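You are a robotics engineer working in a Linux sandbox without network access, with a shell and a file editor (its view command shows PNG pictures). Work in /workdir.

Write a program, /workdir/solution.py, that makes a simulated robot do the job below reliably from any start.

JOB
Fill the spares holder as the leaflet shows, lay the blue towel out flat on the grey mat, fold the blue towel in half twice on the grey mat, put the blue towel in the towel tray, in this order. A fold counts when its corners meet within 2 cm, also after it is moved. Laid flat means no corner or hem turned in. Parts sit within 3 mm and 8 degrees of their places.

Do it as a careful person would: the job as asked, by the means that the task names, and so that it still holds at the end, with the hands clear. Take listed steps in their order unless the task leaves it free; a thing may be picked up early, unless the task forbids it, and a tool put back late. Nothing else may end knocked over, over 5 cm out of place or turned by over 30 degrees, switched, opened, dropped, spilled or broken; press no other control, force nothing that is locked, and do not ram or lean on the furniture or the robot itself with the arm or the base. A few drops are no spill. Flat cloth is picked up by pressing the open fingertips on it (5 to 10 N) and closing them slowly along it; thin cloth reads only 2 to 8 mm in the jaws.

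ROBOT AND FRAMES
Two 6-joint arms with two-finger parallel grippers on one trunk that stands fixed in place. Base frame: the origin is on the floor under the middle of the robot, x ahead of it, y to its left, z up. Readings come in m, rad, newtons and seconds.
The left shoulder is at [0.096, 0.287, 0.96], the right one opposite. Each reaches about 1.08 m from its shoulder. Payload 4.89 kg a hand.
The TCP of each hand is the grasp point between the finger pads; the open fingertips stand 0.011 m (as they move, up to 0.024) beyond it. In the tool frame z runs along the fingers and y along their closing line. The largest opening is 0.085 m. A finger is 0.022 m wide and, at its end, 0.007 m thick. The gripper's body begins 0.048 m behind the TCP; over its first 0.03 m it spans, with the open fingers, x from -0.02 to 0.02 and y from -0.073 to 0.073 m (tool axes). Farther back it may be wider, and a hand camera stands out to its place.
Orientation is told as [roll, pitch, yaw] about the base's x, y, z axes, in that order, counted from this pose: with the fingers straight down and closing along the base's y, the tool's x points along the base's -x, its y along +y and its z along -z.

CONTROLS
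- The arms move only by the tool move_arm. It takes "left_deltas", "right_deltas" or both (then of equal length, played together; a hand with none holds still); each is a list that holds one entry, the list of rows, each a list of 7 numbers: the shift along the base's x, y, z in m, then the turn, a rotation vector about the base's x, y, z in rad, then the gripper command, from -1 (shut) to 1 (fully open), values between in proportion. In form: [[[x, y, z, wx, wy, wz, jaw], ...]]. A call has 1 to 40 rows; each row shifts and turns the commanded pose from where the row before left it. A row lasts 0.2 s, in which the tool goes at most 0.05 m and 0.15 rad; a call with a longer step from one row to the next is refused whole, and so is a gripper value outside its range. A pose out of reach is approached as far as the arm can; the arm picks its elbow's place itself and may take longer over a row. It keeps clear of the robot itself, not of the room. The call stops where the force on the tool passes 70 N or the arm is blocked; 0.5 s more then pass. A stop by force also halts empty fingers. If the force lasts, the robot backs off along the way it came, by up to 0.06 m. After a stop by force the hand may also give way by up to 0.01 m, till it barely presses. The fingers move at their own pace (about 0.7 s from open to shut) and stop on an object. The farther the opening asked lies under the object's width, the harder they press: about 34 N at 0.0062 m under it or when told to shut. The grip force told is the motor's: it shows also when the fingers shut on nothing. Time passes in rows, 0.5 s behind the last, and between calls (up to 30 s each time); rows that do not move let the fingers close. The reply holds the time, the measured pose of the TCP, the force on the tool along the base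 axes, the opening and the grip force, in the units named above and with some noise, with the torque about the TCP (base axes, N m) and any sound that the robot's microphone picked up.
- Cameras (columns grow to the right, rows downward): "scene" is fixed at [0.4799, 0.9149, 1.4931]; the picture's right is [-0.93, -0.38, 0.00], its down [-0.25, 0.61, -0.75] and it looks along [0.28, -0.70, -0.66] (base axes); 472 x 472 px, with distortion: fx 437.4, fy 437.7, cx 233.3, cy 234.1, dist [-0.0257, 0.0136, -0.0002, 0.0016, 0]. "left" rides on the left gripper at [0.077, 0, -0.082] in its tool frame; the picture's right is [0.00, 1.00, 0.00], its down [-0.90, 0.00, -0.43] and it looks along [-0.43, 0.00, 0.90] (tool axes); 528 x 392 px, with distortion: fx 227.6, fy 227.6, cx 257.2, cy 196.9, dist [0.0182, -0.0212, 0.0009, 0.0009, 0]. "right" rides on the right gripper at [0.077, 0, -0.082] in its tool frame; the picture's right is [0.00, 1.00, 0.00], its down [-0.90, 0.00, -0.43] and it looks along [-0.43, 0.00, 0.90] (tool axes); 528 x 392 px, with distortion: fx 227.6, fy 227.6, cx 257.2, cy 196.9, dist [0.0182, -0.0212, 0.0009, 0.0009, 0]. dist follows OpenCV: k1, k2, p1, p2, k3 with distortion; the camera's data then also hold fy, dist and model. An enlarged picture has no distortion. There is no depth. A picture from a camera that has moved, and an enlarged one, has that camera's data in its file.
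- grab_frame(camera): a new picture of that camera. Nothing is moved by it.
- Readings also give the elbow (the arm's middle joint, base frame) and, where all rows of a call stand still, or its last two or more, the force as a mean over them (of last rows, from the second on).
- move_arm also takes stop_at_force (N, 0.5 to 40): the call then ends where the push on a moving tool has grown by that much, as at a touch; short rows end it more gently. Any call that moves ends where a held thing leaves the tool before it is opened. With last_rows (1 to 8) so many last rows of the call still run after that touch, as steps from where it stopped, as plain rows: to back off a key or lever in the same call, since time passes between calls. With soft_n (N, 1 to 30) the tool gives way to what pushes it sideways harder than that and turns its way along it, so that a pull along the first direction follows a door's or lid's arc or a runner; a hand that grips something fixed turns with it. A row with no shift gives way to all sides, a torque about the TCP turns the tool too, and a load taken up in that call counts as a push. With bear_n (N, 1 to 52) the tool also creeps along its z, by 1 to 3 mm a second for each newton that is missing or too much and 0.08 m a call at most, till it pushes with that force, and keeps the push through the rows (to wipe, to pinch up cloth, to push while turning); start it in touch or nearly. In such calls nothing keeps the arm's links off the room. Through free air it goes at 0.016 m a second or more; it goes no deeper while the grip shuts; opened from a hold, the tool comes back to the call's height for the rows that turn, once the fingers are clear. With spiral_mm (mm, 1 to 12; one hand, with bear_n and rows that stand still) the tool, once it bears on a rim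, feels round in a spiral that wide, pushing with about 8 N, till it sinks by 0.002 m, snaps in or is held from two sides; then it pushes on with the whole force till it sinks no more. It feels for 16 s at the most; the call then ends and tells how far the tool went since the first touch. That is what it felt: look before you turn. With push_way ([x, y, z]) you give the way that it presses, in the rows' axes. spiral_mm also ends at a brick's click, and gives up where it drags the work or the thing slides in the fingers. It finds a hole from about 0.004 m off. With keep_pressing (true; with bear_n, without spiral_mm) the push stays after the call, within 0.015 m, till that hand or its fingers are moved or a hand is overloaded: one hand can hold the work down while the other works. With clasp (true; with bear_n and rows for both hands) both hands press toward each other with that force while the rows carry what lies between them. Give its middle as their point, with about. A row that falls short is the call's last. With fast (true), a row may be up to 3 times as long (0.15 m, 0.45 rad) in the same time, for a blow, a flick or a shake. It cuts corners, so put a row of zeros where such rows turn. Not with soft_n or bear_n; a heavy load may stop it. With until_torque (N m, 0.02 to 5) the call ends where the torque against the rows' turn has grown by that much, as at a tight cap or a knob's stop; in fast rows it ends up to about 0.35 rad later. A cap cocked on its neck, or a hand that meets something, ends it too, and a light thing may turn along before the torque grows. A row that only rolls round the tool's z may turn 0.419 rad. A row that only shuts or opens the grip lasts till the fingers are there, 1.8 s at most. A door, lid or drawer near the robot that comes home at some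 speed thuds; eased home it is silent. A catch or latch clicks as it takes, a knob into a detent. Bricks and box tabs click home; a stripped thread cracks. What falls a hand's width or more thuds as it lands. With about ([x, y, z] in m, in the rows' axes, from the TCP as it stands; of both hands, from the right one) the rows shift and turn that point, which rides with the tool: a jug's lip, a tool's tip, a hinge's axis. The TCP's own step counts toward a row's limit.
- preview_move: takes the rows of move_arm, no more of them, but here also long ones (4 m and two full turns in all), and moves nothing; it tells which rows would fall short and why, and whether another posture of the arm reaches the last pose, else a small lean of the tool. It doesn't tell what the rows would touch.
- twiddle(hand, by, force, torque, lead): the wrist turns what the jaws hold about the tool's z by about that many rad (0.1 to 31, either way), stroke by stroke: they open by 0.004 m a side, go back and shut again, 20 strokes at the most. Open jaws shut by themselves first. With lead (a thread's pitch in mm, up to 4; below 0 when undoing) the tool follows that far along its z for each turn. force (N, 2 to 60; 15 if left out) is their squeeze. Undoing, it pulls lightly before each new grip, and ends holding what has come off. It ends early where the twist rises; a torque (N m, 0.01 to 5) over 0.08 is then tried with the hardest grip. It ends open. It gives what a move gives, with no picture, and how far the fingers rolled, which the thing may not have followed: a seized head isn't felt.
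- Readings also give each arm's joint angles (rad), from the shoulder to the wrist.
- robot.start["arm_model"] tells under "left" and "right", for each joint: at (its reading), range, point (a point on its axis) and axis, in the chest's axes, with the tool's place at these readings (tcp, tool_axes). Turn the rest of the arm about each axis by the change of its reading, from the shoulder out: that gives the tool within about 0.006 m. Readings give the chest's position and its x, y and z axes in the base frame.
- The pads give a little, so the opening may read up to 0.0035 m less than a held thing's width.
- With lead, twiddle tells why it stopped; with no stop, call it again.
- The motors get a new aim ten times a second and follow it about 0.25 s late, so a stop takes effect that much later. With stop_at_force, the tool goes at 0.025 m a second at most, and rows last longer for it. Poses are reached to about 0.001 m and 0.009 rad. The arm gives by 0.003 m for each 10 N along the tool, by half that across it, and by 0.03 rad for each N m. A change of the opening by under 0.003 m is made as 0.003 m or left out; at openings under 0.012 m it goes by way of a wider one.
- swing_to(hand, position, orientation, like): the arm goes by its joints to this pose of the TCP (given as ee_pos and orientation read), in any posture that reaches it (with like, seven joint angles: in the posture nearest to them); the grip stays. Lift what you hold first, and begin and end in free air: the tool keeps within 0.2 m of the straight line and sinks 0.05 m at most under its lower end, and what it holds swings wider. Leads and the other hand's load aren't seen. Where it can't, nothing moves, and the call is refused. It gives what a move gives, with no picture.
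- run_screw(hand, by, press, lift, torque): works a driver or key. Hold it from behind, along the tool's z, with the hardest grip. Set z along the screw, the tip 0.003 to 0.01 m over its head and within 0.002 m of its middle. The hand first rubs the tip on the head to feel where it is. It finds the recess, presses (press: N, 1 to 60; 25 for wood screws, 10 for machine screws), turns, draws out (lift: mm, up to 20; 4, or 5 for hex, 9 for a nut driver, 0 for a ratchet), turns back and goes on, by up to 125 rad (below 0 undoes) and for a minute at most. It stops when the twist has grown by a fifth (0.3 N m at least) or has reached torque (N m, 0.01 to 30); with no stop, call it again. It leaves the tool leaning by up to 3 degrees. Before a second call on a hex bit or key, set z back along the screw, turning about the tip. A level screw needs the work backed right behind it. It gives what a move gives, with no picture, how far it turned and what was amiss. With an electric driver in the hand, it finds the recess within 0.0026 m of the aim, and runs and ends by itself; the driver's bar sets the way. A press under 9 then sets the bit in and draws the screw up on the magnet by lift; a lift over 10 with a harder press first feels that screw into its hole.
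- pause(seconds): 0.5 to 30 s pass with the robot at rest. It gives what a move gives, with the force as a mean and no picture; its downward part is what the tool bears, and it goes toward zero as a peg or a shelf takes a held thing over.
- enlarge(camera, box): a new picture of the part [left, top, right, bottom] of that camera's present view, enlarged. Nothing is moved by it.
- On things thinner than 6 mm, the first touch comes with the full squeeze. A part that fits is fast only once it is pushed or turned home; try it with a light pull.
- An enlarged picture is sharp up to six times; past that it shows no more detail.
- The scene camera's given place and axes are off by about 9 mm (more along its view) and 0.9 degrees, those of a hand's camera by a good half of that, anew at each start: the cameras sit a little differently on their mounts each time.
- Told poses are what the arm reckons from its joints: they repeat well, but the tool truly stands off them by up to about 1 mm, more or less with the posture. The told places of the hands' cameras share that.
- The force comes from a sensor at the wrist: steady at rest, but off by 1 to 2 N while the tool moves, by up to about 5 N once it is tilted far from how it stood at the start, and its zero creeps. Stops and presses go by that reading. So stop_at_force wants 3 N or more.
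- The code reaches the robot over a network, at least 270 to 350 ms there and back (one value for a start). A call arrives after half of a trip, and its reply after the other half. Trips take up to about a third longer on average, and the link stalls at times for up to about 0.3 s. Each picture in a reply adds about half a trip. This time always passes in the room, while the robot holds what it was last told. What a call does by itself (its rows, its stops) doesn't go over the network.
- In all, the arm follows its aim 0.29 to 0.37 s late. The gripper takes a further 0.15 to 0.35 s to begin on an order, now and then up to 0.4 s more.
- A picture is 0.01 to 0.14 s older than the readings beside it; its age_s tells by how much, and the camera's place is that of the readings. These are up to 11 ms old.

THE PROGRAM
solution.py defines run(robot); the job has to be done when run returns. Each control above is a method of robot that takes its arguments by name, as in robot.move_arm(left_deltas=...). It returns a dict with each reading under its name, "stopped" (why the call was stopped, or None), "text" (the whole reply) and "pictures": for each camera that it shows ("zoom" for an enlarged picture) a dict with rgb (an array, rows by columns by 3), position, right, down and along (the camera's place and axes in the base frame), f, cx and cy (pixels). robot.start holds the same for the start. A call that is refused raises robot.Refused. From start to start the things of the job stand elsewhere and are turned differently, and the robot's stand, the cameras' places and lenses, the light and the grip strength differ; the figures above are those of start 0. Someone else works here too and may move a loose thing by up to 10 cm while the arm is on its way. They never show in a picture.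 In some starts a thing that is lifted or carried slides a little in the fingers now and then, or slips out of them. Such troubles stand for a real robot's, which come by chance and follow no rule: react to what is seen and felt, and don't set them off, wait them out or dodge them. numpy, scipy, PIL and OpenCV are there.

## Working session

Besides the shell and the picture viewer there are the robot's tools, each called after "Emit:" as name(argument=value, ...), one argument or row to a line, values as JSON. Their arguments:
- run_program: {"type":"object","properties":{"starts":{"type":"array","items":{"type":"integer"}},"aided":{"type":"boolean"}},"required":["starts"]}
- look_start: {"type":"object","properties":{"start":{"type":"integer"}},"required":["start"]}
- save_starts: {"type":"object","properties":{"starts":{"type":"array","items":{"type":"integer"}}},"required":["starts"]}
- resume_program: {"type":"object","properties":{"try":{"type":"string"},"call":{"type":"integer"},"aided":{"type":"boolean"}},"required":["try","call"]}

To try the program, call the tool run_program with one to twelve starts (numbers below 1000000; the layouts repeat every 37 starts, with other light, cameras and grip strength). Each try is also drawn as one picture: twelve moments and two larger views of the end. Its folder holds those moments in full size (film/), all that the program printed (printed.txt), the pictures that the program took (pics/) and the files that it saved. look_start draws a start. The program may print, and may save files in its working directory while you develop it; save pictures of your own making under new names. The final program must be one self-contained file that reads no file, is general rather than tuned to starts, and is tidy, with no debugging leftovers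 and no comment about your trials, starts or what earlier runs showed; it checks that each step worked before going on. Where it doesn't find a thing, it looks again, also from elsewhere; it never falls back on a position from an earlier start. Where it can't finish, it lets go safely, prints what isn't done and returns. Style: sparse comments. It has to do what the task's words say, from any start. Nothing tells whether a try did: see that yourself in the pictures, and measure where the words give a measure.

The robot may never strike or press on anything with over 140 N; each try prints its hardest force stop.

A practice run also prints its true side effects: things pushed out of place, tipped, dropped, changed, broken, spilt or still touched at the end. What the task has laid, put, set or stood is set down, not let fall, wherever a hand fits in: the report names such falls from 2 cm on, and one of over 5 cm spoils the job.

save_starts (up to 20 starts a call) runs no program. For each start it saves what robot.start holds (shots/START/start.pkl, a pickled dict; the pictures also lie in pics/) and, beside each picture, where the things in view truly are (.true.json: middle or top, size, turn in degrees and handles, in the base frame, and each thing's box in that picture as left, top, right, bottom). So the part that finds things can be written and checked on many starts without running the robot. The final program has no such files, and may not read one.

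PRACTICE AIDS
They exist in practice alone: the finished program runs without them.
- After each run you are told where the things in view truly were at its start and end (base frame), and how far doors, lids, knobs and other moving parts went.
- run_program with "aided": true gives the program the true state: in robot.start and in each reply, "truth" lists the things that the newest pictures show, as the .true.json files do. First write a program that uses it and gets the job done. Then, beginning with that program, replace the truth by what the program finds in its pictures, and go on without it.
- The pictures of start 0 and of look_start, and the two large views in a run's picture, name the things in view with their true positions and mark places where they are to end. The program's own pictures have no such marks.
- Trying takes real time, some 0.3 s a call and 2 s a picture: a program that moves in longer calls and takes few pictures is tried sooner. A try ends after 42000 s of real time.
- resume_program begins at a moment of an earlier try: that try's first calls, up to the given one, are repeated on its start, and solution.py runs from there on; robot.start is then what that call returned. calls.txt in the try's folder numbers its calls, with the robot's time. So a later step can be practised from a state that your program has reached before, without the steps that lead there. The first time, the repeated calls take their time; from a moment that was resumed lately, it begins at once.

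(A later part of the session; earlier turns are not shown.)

```bash
cd /workdir && cat src/40_cloth.py
```

```text
TOWEL = (0.275, 0.313)
FIRM, HELD = 0.0012, 0.0002
NIP, NIP_WIDTH = 0.038, 0.026


def blueness(rgb):
    f = cv2.GaussianBlur(rgb.astype(np.float32), (0, 0), 0.7)
    return (f[..., 2] - 0.5 * (f[..., 0] + f[..., 1])) / (f.mean(-1) + 12)


class Shape:
    """The towel's outline on the table."""

    def __init__(self, image, grid):
        self.image, self.grid = image, grid
        blue = blueness(image)
        strong = cv2.morphologyEx((blue > 0.3).astype(np.uint8), cv2.MORPH_OPEN, np.ones((5, 5)))
        labels, count = ndimage.label(strong)
        if not count:
            raise Trouble("no towel in view")
        core = labels == 1 + np.argmax(np.bincount(labels.ravel())[1:])
        rim = ndimage.binary_dilation(core, iterations=6)
        around = ndimage.binary_dilation(rim, iterations=6) & ~rim
        level = 0.55 * np.median(blue[around]) + 0.45 * np.median(blue[core])
        mask = ((blue > level) & rim | core).astype(np.uint8)
        contour = max(cv2.findContours(mask, cv2.RETR_EXTERNAL, cv2.CHAIN_APPROX_NONE)[0], key=cv2.contourArea)
        self.mask = cv2.drawContours(np.zeros_like(mask), [contour], -1, 1, -1)
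        self.outline = grid.place(contour[:, 0])
        self.share = self.mask.sum() * grid.cell ** 2 / np.prod(TOWEL)
        self.middle = grid.place(np.array(ndimage.center_of_mass(self.mask))[::-1])

    def tip(self, way, near=None, within=0.04):
        points = self.outline
        if near is not None:
            points = points[np.linalg.norm(points - near, axis=1) < within]
        return points[points @ way > (points @ way).max() - 0.0008].mean(0) if len(points) else None

    def inward(self, point, radius=0.045):
        cells = self.grid.place(np.argwhere(self.mask)[:, ::-1])
        return unit(cells[np.linalg.norm(cells - point, axis=1) < radius].mean(0) - point)

    def hems(self):
        """Straight stretches of the outline, each as (start, end), the cloth lying on its left."""
        points = self.outline
        if cv2.contourArea(points.astype(np.float32), True) < 0:
            points = points[::-1]
        nodes = cv2.approxPolyDP(points.astype(np.float32), 0.007, True)[:, 0].astype(float)
        return list(zip(nodes, np.roll(nodes, -1, 0)))

    def corners(self):
        """Square corners with straight sides: (place, way inward)."""
        found = []
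        hems = self.hems()
        for (a, b), (_, c) in zip(hems, hems[1:] + hems[:1]):
            bend = wrap(bearing(c - b) - bearing(b - a))
            if abs(bend - np.pi / 2) < 0.4 and min(distance(a, b), distance(b, c)) > 0.035:
                way = unit(unit(a - b) + unit(c - b))
                found.append((self.tip(-way, b, 0.02), way))
        return found

    def quad(self):
        """The outline's tips toward the corners of the rectangle round it, anticlockwise."""
        box = cv2.boxPoints(cv2.minAreaRect(self.outline.astype(np.float32) * 1000)) / 1000
        box = box[np.argsort([bearing(b - box.mean(0)) for b in box])]
        ways = [unit(unit(box[k] - box[k - 1]) + unit(box[k] - box[(k + 1) % 4])) for k in range(4)]
        return np.array([self.tip(way) for way in ways])

    def named(self):
        """The four tips by (near or far, hand)."""
        quad = self.quad()
        first = np.argmax(quad @ [1, 1])
        keys = (("far", "left"), ("near", "left"), ("near", "right"), ("far", "right"))
        return dict(zip(keys, np.roll(quad, -first, 0)))

    def hem_crossings(self):
        """Where the hems would meet at each tip of the quad."""
        quad, crossings = self.quad(), []
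        for k, tip in enumerate(quad):
            normals, offsets = [], []
            for way in (unit(quad[k - 1] - tip), unit(quad[(k + 1) % 4] - tip)):
                along, aside = np.array([way, across(way)]) @ (self.outline - tip).T
                points = np.vstack([tip, tip + 0.1 * way, self.outline[(abs(along - 0.075) < 0.05) & (abs(aside) < 0.04)]])
                line = cv2.fitLine(np.float32(points * 1000), cv2.DIST_L1, 0, 0.01, 0.01).ravel()
                normals.append(across(line))
                offsets.append(across(line) @ line[2:] / 1000)
            crossings.append(np.linalg.lstsq(normals, offsets, rcond=None)[0])
        return np.array(crossings)

    def shortfalls(self):
        """By how much the worst side and the worst tip fall short of a flat towel's."""
        ideal = self.hem_crossings()
        sides = np.linalg.norm(ideal - np.roll(ideal, 1, 0), axis=1)
        wanted = np.tile(TOWEL if sides[::2].sum() < sides[1::2].sum() else TOWEL[::-1], 2)
        return (wanted - sides).max(), max((tip - p) @ unit(ideal.mean(0) - p) for tip, p in zip(self.quad(), ideal))

    def is_flat(self):
        side, tip = self.shortfalls()
        return self.share > 0.97 and side < 0.012 and tip < 0.008


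class TowelWork:
    """Ways of looking at the towel and of handling it."""

    def __init__(self, arms, bench):
        self.arms, self.bench = arms, bench
        self.mat, self.mat_z, self.table_z = bench.mat, bench.mat_z, bench.table_z
        self.grid = Grid(self.mat + [0.02, -0.17], np.array([0.29, 0.5]), 0.001)
        self.holding = set()

    def note(self, *a):
        pass

    def touching(self, hand, xy, z, yaw, width, lean=(0.0, 0.0)):
        """Fingertips at xy and z, leaning only so that both fingers stay level."""
        way = heading(yaw) * np.sign(heading(yaw) @ self.arms.outward(hand, xy))
        p = self.arms.tips(hand, xy, z, yaw, lean, width, way)
        if np.hypot(*p[4:]) > 0.75:
            raise Trouble(f"the {hand} hand can't reach the towel")
        return p

    def level_yaw(self, hand, xy, yaw, width):
        """The yaw next to the wanted one at which the hand can touch down at xy."""
        radial = bearing(self.arms.outward(hand, xy))
        for turn in (0, 0.25, 0.5, 0.8, 1.6):
            tried = yaw + np.clip(wrap(radial - yaw, np.pi), -turn, turn)
            try:
                if np.hypot(*self.touching(hand, xy, self.mat_z, tried, width)[4:]) < 0.62:
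                    break
            except Trouble:
                pass
        return tried

    def look_from(self, hand, offset, lean=0.25):
        arms, other = self.arms, OTHER[hand]
        leg = {hand: arms.tips(hand, self.mat + offset, self.table_z + 0.32, 0, (lean, 0)), hand + "_width": FULL_OPEN}
        if other not in self.holding:
            leg[other] = self.bench.aside(other)
        arms.move(leg)
        return arms.look(hand)

    def survey(self, hand="right", y=-0.1):
        """Look at the towel from above with an empty hand."""
        for offset in ((-0.13, y), (-0.16, -0.35 * (hand == "right")), (-0.16, 0.1)):
            try:
                shape = Shape(self.look_from(hand, offset).plan(self.grid, self.mat_z + 0.002), self.grid)
            except Trouble:
                continue
            if shape.share > 0.1:
                self.note("survey", shape)
                return shape
        raise Trouble("the towel was not found")

    def close_up(self, hand, xy, half=0.06):
        """The towel's outline round a place under the hand, or None."""
        grid = Grid(xy, half, 0.0005)
        view = self.arms.look_at(hand, np.append(xy, self.mat_z), 130)
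        try:
            return Shape(view.plan(grid, self.bench.floor(xy) + 0.002), grid)
        except Trouble:
            return None

    def look_at_tips(self, edges):
        """Hover over tips of the cloth, each given with its way inward and a yaw, and find them exactly."""
        arms = self.arms
        arms.move({**{h: arms.tips(h, tip + 0.01 * into, self.mat_z + 0.11, yaw) for h, (tip, into, yaw) in edges.items()},
                   **{h + "_width": 0.07 for h in edges}})
        found = {}
        for h, (tip, into, yaw) in edges.items():
            shape = self.close_up(h, tip)
            exact = shape and shape.tip(-into, tip, 0.028)
            if exact is None or abs((exact - tip) @ into) > 0.02:
                raise Trouble("the towel is no longer where it lay")
            self.note("tip", h, exact, (exact - tip) * 1000)
            found[h] = (exact, into, yaw)
        return found

    def close_on(self, spots, width, creep):
        """Press the open fingertips down and close them; the hand moves by creep as they do."""
        arms = self.arms
        arms.move({**{h: arms.above(h, p, 0.05) for h, p in spots.items()}, **{h + "_width": width for h in spots}, "rows": 2},
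                  {h: raised(p, 0.003) for h, p in spots.items()})
        arms.move({**{h: arms.aim[h] for h in spots}, "rows": 5}, bear_n=6)
        most = {h: shifted(arms.aim[h], creep[h] * (width - 0.013) / 2) for h in spots}
        shut = {h: shifted(most[h], creep[h] * 0.005) for h in spots}
        arms.move({**most, **{h + "_width": 0.013 for h in spots}, "gently": True, "rows": 4},
                  {**shut, **{h + "_width": 0.0 for h in spots}}, bear_n=6)
        arms.move({**{h: raised(arms.aim[h], 0.018) for h in spots}, "step": 0.009})
        self.holding |= {h for h in spots if arms.width(h) >= FIRM}
        self.note("grip", width, [(h, arms.width(h), round(float(np.hypot(*spots[h][4:])), 2)) for h in spots])

    def gather(self, edges, depth, width, tilt=0.0):
        """One finger holds the cloth down at this depth from its edge; the other sweeps toward it.

        edges gives each hand the edge's point, the way inward and the yaw.
        """
        spots, creep = {}, {}
        for h, (edge, into, yaw) in edges.items():
            yaw = self.level_yaw(h, edge, yaw, width)
            creep[h] = across(heading(yaw)) * np.sign(across(heading(yaw)) @ into)
            middle = edge + into * depth - creep[h] * width / 2
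            spots[h] = self.touching(h, middle, float(self.bench.floor(edge)), yaw, width, creep[h] * tilt)
        self.close_on(spots, width, creep)

    def scoop(self, edges, depth, layers=1):
        """Sweep the edge itself up from the mat."""
        self.gather(edges, depth, depth + 0.015, 0.07 if layers == 1 else 0.11)

    def nip(self, edges):
        """Pinch up a ridge just inside each tip, which spares the tip."""
        for more in (0.0, 0.01, 0.025):
            wanted = {h: edge for h, edge in edges.items() if h not in self.holding}
            if wanted:
                self.gather(self.look_at_tips(wanted), NIP + more, NIP_WIDTH + more)
        if set(edges) - self.holding:
            raise Trouble("a tip of the towel would not be picked up")

    def take_tip(self, hand, tip, into):
        radial = bearing(self.arms.outward(hand, tip))
        self.nip({hand: (tip, into, radial + np.clip(wrap(bearing(into) + SIDE[hand] * np.pi / 2 - radial), -2.7, 2.7))})

    def carry(self, *legs):
        stopped = self.arms.move(*legs)
        lost = {h for h in self.holding if self.arms.width(h) < HELD}
        self.holding -= lost
        if lost or stopped:
            raise Trouble(f"the towel slipped from the {lost.pop()} hand" if lost else stopped)

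    def let_go(self, *hands):
        arms = self.arms
        arms.move({h + "_width": 0.035 for h in hands})
        arms.move({**{h: arms.above(h, arms.aim[h], 0.09) for h in hands}, **{h + "_width": 0.035 for h in hands}})
        self.holding -= set(hands)

    def spread(self, ways):
        """Press down and open, which draws the pinched ridge flat; each hand moves its way as it opens."""
        arms = self.arms
        spots = {h: fingertips(arms.aim[h])[:2] - 0.008 * way for h, way in ways.items()}
        arms.move({**{h: self.touching(h, xy, self.bench.floor(xy) + 0.004, arms.aim[h][3], 0.0) for h, xy in spots.items()}, "step": 0.007})
        arms.move({**{h: arms.aim[h] for h in ways}, "rows": 4}, bear_n=4)

        def opened(w, more=0.0):
            return {**{h: shifted(arms.aim[h], way * (w / 2 + more)) for h, way in ways.items()}, **{h + "_width": w for h in ways}}

        arms.move(opened(0.013), {**opened(NIP_WIDTH + 0.005), "gently": True, "rows": 4}, {**opened(NIP_WIDTH + 0.005, 0.008), "rows": 3}, bear_n=4)
        arms.move({**{h: raised(arms.aim[h], 0.015) for h in ways}, "step": 0.008}, {h: arms.above(h, arms.aim[h], 0.08) for h in ways})
        self.holding -= set(ways)

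    def wipe_out(self, ways, depth, z):
        """Open, tip the held edge outward with the inner finger and pat it down on height z."""
        arms = self.arms
        ends = {h: fingertips(arms.aim[h])[:2] + way * (depth + 0.004) for h, way in ways.items()}

        def at(dz):
            return {h: arms.tips(h, ends[h], z + dz, lean=arms.aim[h][4:], width=0.016) for h in ways}

        arms.move({h + "_width": 0.016 for h in ways})
        arms.move({**at(0.005), "step": 0.012}, {**at(0), "rows": 2}, {**at(0.07), "step": 0.035})
        self.holding -= set(ways)

    def drag(self, strokes):
        """Press the closed fingertips on the cloth and slide it from one place to another."""
        arms = self.arms
        spots = {}
        for h, (start, end) in strokes.items():
            lean = max((arms.tips(h, xy, self.mat_z)[4:] for xy in (start, end)), key=np.linalg.norm)
            spots[h] = arms.tips(h, start, self.bench.floor(start) + 0.003, wrap(bearing(arms.outward(h, start)), np.pi), lean)
        arms.move({**{h: arms.above(h, p, 0.06) for h, p in spots.items()}, **{h + "_width": 0.0 for h in spots}}, spots)
        arms.move({**spots, "rows": 5}, {**{h: shifted(spots[h], b - a) for h, (a, b) in strokes.items()}, "step": 0.008}, bear_n=3)
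        arms.move({h: arms.above(h, arms.aim[h], 0.06) for h in spots})

    def set_down(self):
        """Whatever the hands may still hold is drawn out on the mat and let go."""
        arms = self.arms
        shut = [h for h in HANDS if arms.opening[h] < 0.012]
        for h in set(HANDS) - set(shut):
            arms.move({h: raised(arms.aim[h], max(0.0, self.mat_z + 0.15 - arms.aim[h][2]))}, {h: self.bench.aside(h)})
        if any(h in self.holding or arms.aim[h][2] > self.mat_z + 0.06 for h in shut):
            y = {h: self.mat[1] + (SIDE[h] * 0.12 if len(shut) == 2 else -0.02) for h in shut}
            arms.move({h: arms.tips(h, (self.mat[0] + 0.03, y[h]), max(fingertips(arms.aim[h])[2], self.mat_z + 0.08), 0) for h in shut})
            arms.move({h: arms.tips(h, (self.mat[0] - 0.14, y[h]), self.mat_z + 0.018, 0) for h in shut})
        if shut:
            self.let_go(*shut)

    def diagonals(self, corners, end):
        other = "near" if end == "far" else "far"
        return {h: unit(unit(corners[other, h] - corners[end, h]) + unit(corners[end, OTHER[h]] - corners[end, h])) for h in HANDS}

    def corner_edges(self, corners, end):
        """Both near or both far corners; each hand's yaw points along the pads toward their hem."""
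        turn = 1 if end == "far" else -1
        return {h: (corners[end, h], way, wrap(bearing(way) + turn * SIDE[h] * np.pi / 2)) for h, way in self.diagonals(corners, end).items()}

    def take_corners(self, corners, end):
        """Scoop up both near or both far corners; returns how deep each hand holds its corner."""
        edges, depths = self.corner_edges(corners, end), {}
        for depth in (0.032, 0.038, 0.045):
            wanted = {h: edges[h] for h in HANDS if h not in self.holding}
            edges.update(self.look_at_tips(wanted))
            self.scoop({h: edges[h] for h in wanted}, depth)
            depths.update({h: depth for h in wanted})
            if len(self.holding) == 2:
                return depths
            self.wipe_out({h: -edges[h][1] for h in HANDS if h not in self.holding}, depth, self.mat_z + 0.002)
        raise Trouble("a corner of the towel would not be picked up")


class Spreading(TowelWork):
    """Lays the towel out flat on the mat."""

    def trail(self):
        """Let the towel hang from the right hand and draw it out along the table."""
        arms, top = self.arms, 0.455
        here = arms.aim["right"][:2]

        def at(x, y, height):
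            return {"right": arms.tips("right", self.mat + [x, y], self.table_z + height, 0.0), "step": 0.04}

        self.carry({"right": arms.tips("right", ((here[0] + self.mat[0] - 0.09) / 2, here[1]), self.table_z + 0.28)},
                   at(-0.08, -0.1, top), at(-0.05, 0.08, top), {**at(-0.05, 0.08, top), "rows": 3}, at(-0.05, 0.0, top - 0.06),
                   at(-0.07, -0.18, 0.24), at(-0.1, -0.38, 0.05), at(-0.1, -0.42, 0.012))

    def pair(self, x, z, span, yaws, y=0.0):
        return {h: self.arms.tips(h, (x, self.mat[1] + y + SIDE[h] * span / 2), z, yaws[h]) for h in HANDS}

    def hang(self, x, z, span, most, yaws, y=0.0, wanted=3.0):
        """Lift the towel and draw the hands apart until it pulls with the wanted force; returns their span."""
        arms = self.arms

        def pull_at(span):
            self.carry(self.pair(x, z, span, yaws, y), {**self.pair(x, z, span, yaws, y), "rows": 2})
            return (arms.force("right")[1] - arms.force("left")[1]) / 2

        now = min(span, distance(*(fingertips(arms.aim[h])[:2] for h in HANDS)))
        self.carry({h: arms.above(h, arms.aim[h], 0.1) for h in HANDS}, self.pair(x, z, now, yaws, y))
        slack = pull_at(span)
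        while span < most:
            span += 0.012
            pull = pull_at(span) - slack
            if pull > 1.2:
                span += (wanted - pull) / 400
                break
        self.note("span", span)
        return span

    def lay(self, start, end, drop, span, yaws, y=0.0):
        """Glide the hanging towel onto the mat so that its lower hem trails from start on."""
        way = np.sign(end - start)

        def at(x, height, step=0.03):
            return {**self.pair(x, self.mat_z + height, span, yaws, y), "step": step}

        self.carry(at(start, drop + 0.02), {**at(start, drop + 0.02), "rows": 3}, at(start + way * 0.07, drop - 0.035, 0.02),
                   at(end - way * 0.04, 0.04), at(end + way * 0.004, 0.022, 0.015))

    def open_out(self, shape):
        """From a heap to nearly flat: find a corner, then the diagonal, then take the top layer's corner."""
        arms = self.arms
        tips = [tip for tip, _ in shape.corners()] or shape.outline
        tip = max(tips, key=lambda p: distance(p, shape.middle) - 2 * max(distance(p, arms.root["right"][:2]) - 0.97, 0))
        for _ in range(4):
            arms.move({"left": self.bench.aside("left")})
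            self.take_tip("right", tip, shape.inward(tip))
            self.trail()
            shape = self.survey("left", 0.0)
            held = fingertips(arms.aim["right"])[:2]
            tip = shape.outline[np.argmax(np.linalg.norm(shape.outline - held, axis=1))]
            length = distance(tip, held)
            self.note("length", length)
            if length > 0.335:
                break
            self.spread({"right": np.array([0, -1.0])})
        else:
            raise Trouble("no corner of the towel was found")
        self.take_tip("left", tip, shape.inward(tip))
        yaws = {h: 0.0 for h in HANDS}
        span = self.hang(self.mat[0] + 0.02, self.mat_z + 0.24, min(length - 0.05, 0.325), 0.385, yaws, -0.02, 1.5)
        self.lay(self.mat[0] + 0.1, self.mat[0] - 0.16, 0.21, span, yaws, -0.02)
        self.spread({"left": np.array([0, 1.0])})
        shape = self.survey("left", 0.05)
        apex = shape.tip(np.array([1.0, 0]))
        band = shape.outline[shape.outline[:, 0] > apex[0] - 0.03]
        overlap = np.array([apex[0] + 0.03 - np.ptp(band[:, 1]) / 2, (band[:, 1].min() + band[:, 1].max()) / 2])
        for more in (0.0, 0.015):
            if "left" not in self.holding:
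                self.gather({"left": (overlap, np.array([-1.0, 0]), -np.pi / 2)}, NIP + more, NIP_WIDTH + more)
        if "left" not in self.holding:
            raise Trouble("the top layer would not be pinched")
        yaws = {h: -SIDE[h] * np.pi / 4 for h in HANDS}
        span = self.hang(self.mat[0] - 0.1, self.mat_z + 0.34, 0.18, 0.3, yaws)
        self.lay(self.mat[0] - 0.19, self.mat[0] + 0.115, 0.29, span, yaws)
        self.spread({h: unit([1, SIDE[h]]) for h in HANDS})

    def lay_again(self, shape, end):
        """Hang the towel by its two near or far corners and lay it down anew."""
        corners, way = shape.named(), 1 if end == "far" else -1
        self.nip(self.corner_edges(corners, end))
        yaws = {h: -SIDE[h] * (2 - way) * np.pi / 4 for h in HANDS}
        inset, seen = NIP * 0.707, distance(corners[end, "left"], corners[end, "right"])
        start = self.mat[0] - way * 0.18
        span = self.hang(start + way * 0.08, self.mat_z + 0.34, min(seen - 0.015, 0.29) - 2 * inset, 0.33 - 2 * inset, yaws, -0.01)
        length = TOWEL[int(span + 2 * inset < 0.31)]
        self.lay(start, self.mat[0] + way * (length / 2 - inset) - 0.005, length - inset, span, yaws, -0.01)
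        self.spread({h: unit([way, SIDE[h]]) for h in HANDS})

    def on_mat(self, shape):
        return np.abs(shape.outline - self.mat).max() < MAT / 2 + 0.002

    def lay_flat(self, rounds=10):
        for _ in range(rounds):
            try:
                shape = self.survey()
                if shape.is_flat() and self.on_mat(shape):
                    return shape
                if shape.share > 0.62:
                    self.lay_again(shape, self.end)
                else:
                    self.open_out(shape)
            except Trouble as trouble:
                print("towel:", trouble)
                self.note("trouble", str(trouble))
                self.set_down()
        raise Trouble("the towel is not laid flat")
```

```bash
cd /workdir && cat src/50_fold.py src/dev.py exp/e18.py; cat build.sh lg.sh
```

```text
class Folding(TowelWork):
    """Folds the flat towel twice and brings it to the tray."""

    def swing(self, goals, turns, z, leans=None):
        """Carry the held edge over in a low arc."""
        arms = self.arms
        starts = {h: fingertips(arms.aim[h])[:2] for h in goals}
        arc = ((0.15, 0.045), (0.35, 0.085), (0.55, 0.09), (0.8, 0.035), (0.92, 0.008), (1, 0))
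        self.carry(*({**{h: arms.tips(h, starts[h] + part * (goals[h] - starts[h]), z + height, arms.aim[h][3] + part * turns[h],
                                      leans[h] if leans else (0, 0)) for h in goals}, "step": 0.025} for part, height in arc))

    def first_fold(self, shape):
        """The far hem comes onto the near hem."""
        corners = shape.named()
        near = self.look_at_tips({h: (tip, way, 0.0) for h, (tip, way, _) in self.corner_edges(corners, "near").items()})
        depths = self.take_corners(corners, "far")
        goals = {h: tip + way * (depths[h] + (0.005 if h == "right" else 0)) for h, (tip, way, _) in near.items()}
        self.swing(goals, {h: -SIDE[h] * np.pi / 2 for h in HANDS}, self.mat_z + 0.008)
        self.note("peek", HANDS)
        self.wipe_out({h: -near[h][1] for h in HANDS}, max(depths.values()), self.mat_z + 0.004)
        return {h: near[h][0] for h in HANDS}

    def lean(self, hand, lean):
        """Lean the hand about its fingertips."""
        tips = fingertips(self.arms.aim[hand])
        self.carry({hand: self.arms.tips(hand, tips[:2], tips[2], lean=lean)})

    def second_fold(self, shape, depth=0.032):
        """The right end comes onto the left end; the left hand takes the corners, the right hand the crease."""
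        arms, corners = self.arms, shape.named()
        ways = self.diagonals(corners, "near")
        arms.move({"right": self.bench.aside("right")})
        target = self.look_at_tips({"left": (corners["near", "left"], ways["left"], 0.0)})["left"][0]
        edges = self.look_at_tips({"left": (corners["near", "right"], ways["right"], bearing(ways["right"]) - np.pi / 2)})
        self.scoop(edges, depth, 2)
        self.note("peek", ["left"])
        if "left" not in self.holding:
            raise Trouble("the towel's corners would not be picked up")
        leans = {"left": (0.55, -0.2), "right": (0.0, 0.1)}
        self.lean("left", leans["left"])
        start, end = (unit(corners["far", h] - corners["near", h]) for h in ("right", "left"))
        crease = corners["far", "right"] - 0.02 * start
        arms.move({"right": arms.tips("right", crease + [0, -0.1], self.mat_z + 0.12, 0)})
        self.scoop({"right": (crease, across(start), bearing(start))}, 0.028, 2)
        if "right" not in self.holding:
            raise Trouble("the towel's crease would not be picked up")
        goals = {"left": target + ways["left"] * depth,
                 "right": target + end * (distance(edges["left"][0], crease)) - across(end) * 0.028}
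        turn = wrap(bearing(end) - bearing(start))
        self.swing(goals, {"left": np.pi / 2 + turn, "right": turn}, self.mat_z + 0.012, leans)
        self.wipe_out({"right": across(end)}, 0.028, self.mat_z + 0.009)
        arms.move({"right": shifted(arms.aim["right"], (0, -0.15), 0.05)}, {"right": self.bench.aside("right")})
        self.lean("left", (0, 0))
        self.note("peek", ["left"])
        self.wipe_out({"left": -ways["left"]}, depth, self.mat_z + 0.008)

    def find_tray(self):
        grid = Grid(self.mat + [0.12, -0.38], np.array([0.26, 0.3]), 0.002)
        for offset in ((-0.02, -0.33), (0.02, -0.42), (-0.08, -0.25)):
            view = self.look_from("right", offset, 0.3)
            middle, score = find_rectangle([view], grid, self.table_z + TRAY_RIM, TRAY)
            self.note("tray", middle, score)
            if score > 0.4:
                return middle, view
        raise Trouble("the tray was not found")

    def to_tray(self, shape, tray, depth=0.04):
        """Draw the folded towel by its closed corner over the rim, so that it keeps its shape."""
        arms, corners = self.arms, shape.named()
        into = self.diagonals(corners, "far")["right"]
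        edges = self.look_at_tips({"right": (corners["far", "right"], into, bearing(into) - np.pi / 2)})
        self.scoop(edges, depth, 4)
        if "right" not in self.holding:
            raise Trouble("the folded towel would not be picked up")
        start = edges["right"][0] + into * depth
        goal = tray - into * (distance(corners["far", "right"], corners["near", "left"]) / 2 + 0.008 - depth)
        way, length = unit(goal - start), distance(goal, start)
        path = ((length - 0.08, 0.05), (0.26, 0.075), (0.12, 0.065), (0.03, 0.03), (0, 0.02))
        self.carry(*({"right": arms.tips("right", goal - way * min(back, length), self.table_z + height), "step": 0.025} for back, height in path))
        self.wipe_out({"right": -into}, depth - 0.008, self.table_z + 0.013)


import time, pickle, json
class Spy:
    def __init__(s, robot):
        s._r = robot; s.start = robot.start; s.Refused = robot.Refused; s.n = 0; s.t0 = time.time()
        s.f = open('log.txt', 'w'); s.truth = robot.start.get('truth', [])
    def log(s, *a):
        print(*a, file=s.f); s.f.flush()
    def thing(s, name):
        for t in s.truth:
            if t['name'] == name: return t
    def __getattr__(s, name):
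        fn = getattr(s._r, name)
        def call(**kw):
            s.n += 1
            try: r = fn(**kw)
            except s.Refused as e:
                s.log(s.n, name, 'REFUSED', e); raise
            s.truth = r.get('truth', s.truth)
            msg = f"{s.n} {name} wall {time.time()-s.t0:.0f}"
            if 't' in r:
                msg += f" t {r['t']}"
                for h in ('left', 'right'):
                    if h + '_deltas' in kw or name == 'pause':
                        msg += f" | {h[0]} {r[h+'_ee_pos']} F {r[h+'_ft_force']} w {r[h+'_gripper_width']}"
                msg += ' ' + str({k: v for k, v in kw.items() if 'deltas' not in k} or '')
                extra = [l for l in r['text'].split('\n') if not l.startswith(('t:', 'left_', 'right_', 'chest', 'left joints', 'right joints'))]
                if r['stopped']: msg += ' STOP ' + r['stopped'][:200]
                elif extra: msg += ' TEXT ' + ' / '.join(extra)[:200]
            t = s.thing('blue towel')
            if t and 'truth' in r and r.get('pictures'): msg += f" towel {t['own_corners']} open {t['lies_open']} top {t['top_z']}"
            s.log(msg)
            for cam, p in r.get('pictures', {}).items():
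                pickle.dump(dict(p, truth=r.get('truth')), open(f'p{s.n:03d}_{kw.get("camera")}_{cam}.pkl', 'wb'))
            return r
        return call
def dump(name, img, marks=(), grid=None):
    img = np.ascontiguousarray(img).copy()
    if img.ndim == 2: img = np.dstack([img.astype(np.uint8) * 255] * 3)
    for k, m in enumerate(marks):
        c = tuple(int(v) for v in (grid.pixel(m) if grid else m))
        cv2.circle(img, c, 4, (255, 0, 0), 1); cv2.putText(img, str(k), (c[0] + 5, c[1]), 0, 0.45, (255, 255, 0))
    cv2.imwrite(f'd_{name}.png', img[..., ::-1])
def dev_note(self, kind, *a):
    r = self.arms.robot
    t = r.thing('blue towel')
    if kind == 'survey':
        s = a[0]; q = s.quad(); img = s.image.copy()
        cv2.polylines(img, [np.int32([s.grid.pixel(h[0]) for h in s.hems()])], True, (0, 255, 0), 1)
        c0 = int(np.clip(s.grid.pixel(s.middle)[0] - 260, 0, img.shape[1] - 520))
        for k, m in enumerate(t['own_corners'] if t else []):
            c = tuple(np.int32(s.grid.pixel(m))); cv2.circle(img, c, 4, (255, 0, 0), 1); cv2.putText(img, str(k), (c[0] + 5, c[1]), 0, 0.5, (255, 255, 0))
        dump(f'{r.n:03d}', img[80:, c0:c0 + 520])
        msg = f'# survey {r.n} share {s.share:.3f} truth {t and t["lies_open"]}'
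        if s.share > 0.8:
            ideal = s.hem_crossings(); k = np.argmax(ideal @ [1, 1]); ideal = np.roll(ideal, -k, 0)
            for p, tip in zip(ideal, np.roll(q, -k, 0)):
                c = min(np.array(t['own_corners']), key=lambda c: distance(c[:2], p)) if t else np.array([*p, 0.744])
                msg += ' | %.0f/%.0f z%.0f' % ((tip - p) @ unit(ideal.mean(0) - p) * 1000, distance(c[:2], p) * 1000, (c[2] - .744) * 1000)
            msg += f' {np.round(np.linalg.norm(ideal - np.roll(ideal, 1, 0), axis=1) * 1000).astype(int)} skew {(distance(*ideal[::2]) - distance(*ideal[1::2])) * 1000:.0f} mid {np.round((q.mean(0) - self.mat) * 1000).astype(int)} {"FLAT" * bool(s.is_flat())}'
        r.log(msg)
    elif kind == 'peek':
        for h in a[0]: self.arms.look_at(h, fingertips(self.arms.aim[h]) - [0, 0, 0.01], 130)
    elif kind == 'result':
        c = np.array(t['own_corners']) if t else np.zeros((4, 3)); ref = a[1]
        r.log('# result', a[0], r.n, 'gaps', sorted(int(round(distance(p, q) * 1000)) for p, q in itertools.combinations(c, 2)), [np.round((p - [*min(ref, key=lambda x: distance(x, p[:2])), self.mat_z]) * 1000).astype(int).tolist() for p in c])
    else:
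        extra = []
        if kind == 'tip' and t: extra = ['true', np.round(min((np.array(c)[:2] - a[1] for c in t['own_corners']), key=np.linalg.norm) * 1000)]
        if kind == 'tray' and r.thing('towel tray'): extra = ['true', np.round((np.array(r.thing('towel tray').get('top', r.thing('towel tray').get('centre')))[:2] - a[0]) * 1000)]
        r.log('#', kind, r.n, *[np.round(v, 4 if np.max(np.abs(v)) < 1.3 else 1) if isinstance(v, (float, np.floating, np.ndarray)) else v for v in a], *extra)
TowelWork.note = dev_note
def log_bench(B):
    A = B.arms
    A.robot.log('# mounts', {h: np.round(m, 5).tolist() for h, m in A.mount.items()}, 'grey', {h: g.tolist() for h, g in B.grey.items()}, 'mat', B.mat.tolist())
def resume(robot, run):
    import re
    spy = Spy(robot); st = dict(robot.start)
    if 'chest position' not in st or 'left_gripper_width' not in st:
        st.update(robot.pause(seconds=0.5))
    st.setdefault('arm_model', {'left': {'point': [[0.06, 0.42, 0]]}, 'right': {'point': [[0.06, -0.42, 0]]}})
    spy.start = st
    mounts, grey, mat = [eval(x) for x in re.match(r'# mounts (.*) grey (.*) mat (.*)', run).groups()]
    A = Arms(spy); A.mount = {h: np.array(m) for h, m in mounts.items()}
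    B = Bench.__new__(Bench); B.arms = A; B.set_height(0.74); B.mat = np.array(mat); B.grey = grey
    return A, B
NAMES = {'wide torch cup': 'wide cup', 'gas lens': 'gas lens', 'small torch cup': 'small cup', 'torch back cap': 'back cap'}
def parts_note(self, kind, *a):
    r = self.arms.robot; T = [t for t in r.truth if t['name'] in NAMES]
    def err(name, xy):
        d = [np.array(t['centre'][:2]) - xy[:2] for t in T if NAMES[t['name']] == name]
        return np.round(min(d, key=np.linalg.norm) * 1000, 1).tolist() if d else None
    if kind == 'parts':
        r.log('# parts', r.n, [(p.kind.name[0], round(float(p.score), 2), 'up' if p.axis[2] > .5 else 'LYING', (lambda e: e if e is None or np.hypot(*e) > 4 else '')(err(p.kind.name, middle_of(p)))) for p in a[0]], np.round(self.middle - self.bench.mat, 4), np.round(self.turn, 4))
    else:
        r.log('#', kind, r.n, *[np.round(v, 4 if abs(np.max(v)) < 1 else 2) if isinstance(v, (float, np.floating, np.ndarray)) else v for v in a], *(['err', err(a[0], a[1])] if kind == 'pick' else []))
HolderWork.note = parts_note
def folds(A, B, shape):
    F = Folding(A, B)
    near = F.first_fold(shape); ref = list(near.values())
    A.move({h: A.tips(h, near[h], B.mat_z + 0.11, 0) for h in HANDS} | {h + '_width': 0.07 for h in HANDS})
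    for h in HANDS: F.close_up(h, near[h])
    shape = F.survey(); F.note('result', 'fold1', ref)
    F.second_fold(shape)
    A.move({'left': A.tips('left', ref[0], B.mat_z + 0.11, 0), 'left_width': 0.07}); F.close_up('left', ref[0])
    shape = F.survey(); F.note('result', 'fold2', ref[:1])
    tray, _ = F.find_tray()
    F.to_tray(shape, tray)
    F.find_tray(); F.note('result', 'tray', [tray])
def run(robot):
    robot = Spy(robot); A = Arms(robot); B = Bench(A); log_bench(B)
    S = Spreading(A, B); S.end = ('near', 'far')[int(abs(robot.start['left_ee_pos'][0]) * 1e4) % 2]; robot.log('# variant', S.end)
    try:
        for _ in range(3):
            try: shape = S.lay_flat(2 if _ == 0 else 1); break
            except Trouble:
                shape = S.survey()
                if shape.share > 0.95: break
        folds(A, B, shape)
    except Trouble as e: print(e); robot.log('# trouble end', e)
#!/bin/bash
cat src/[1-8]0_*.py src/dev.py "$@" > solution.py; python3 -c "import solution"; date
#!/bin/bash
sed -E 's/move_arm//; s/grab_frame/pic/; s/wall [0-9]+ //; s/, /,/g; s/ towel \[\[.*//; s/'"'"'//g; s/,up,\)/)/g' runs/$1*/log.txt | cut -c1-${2:-170}
```

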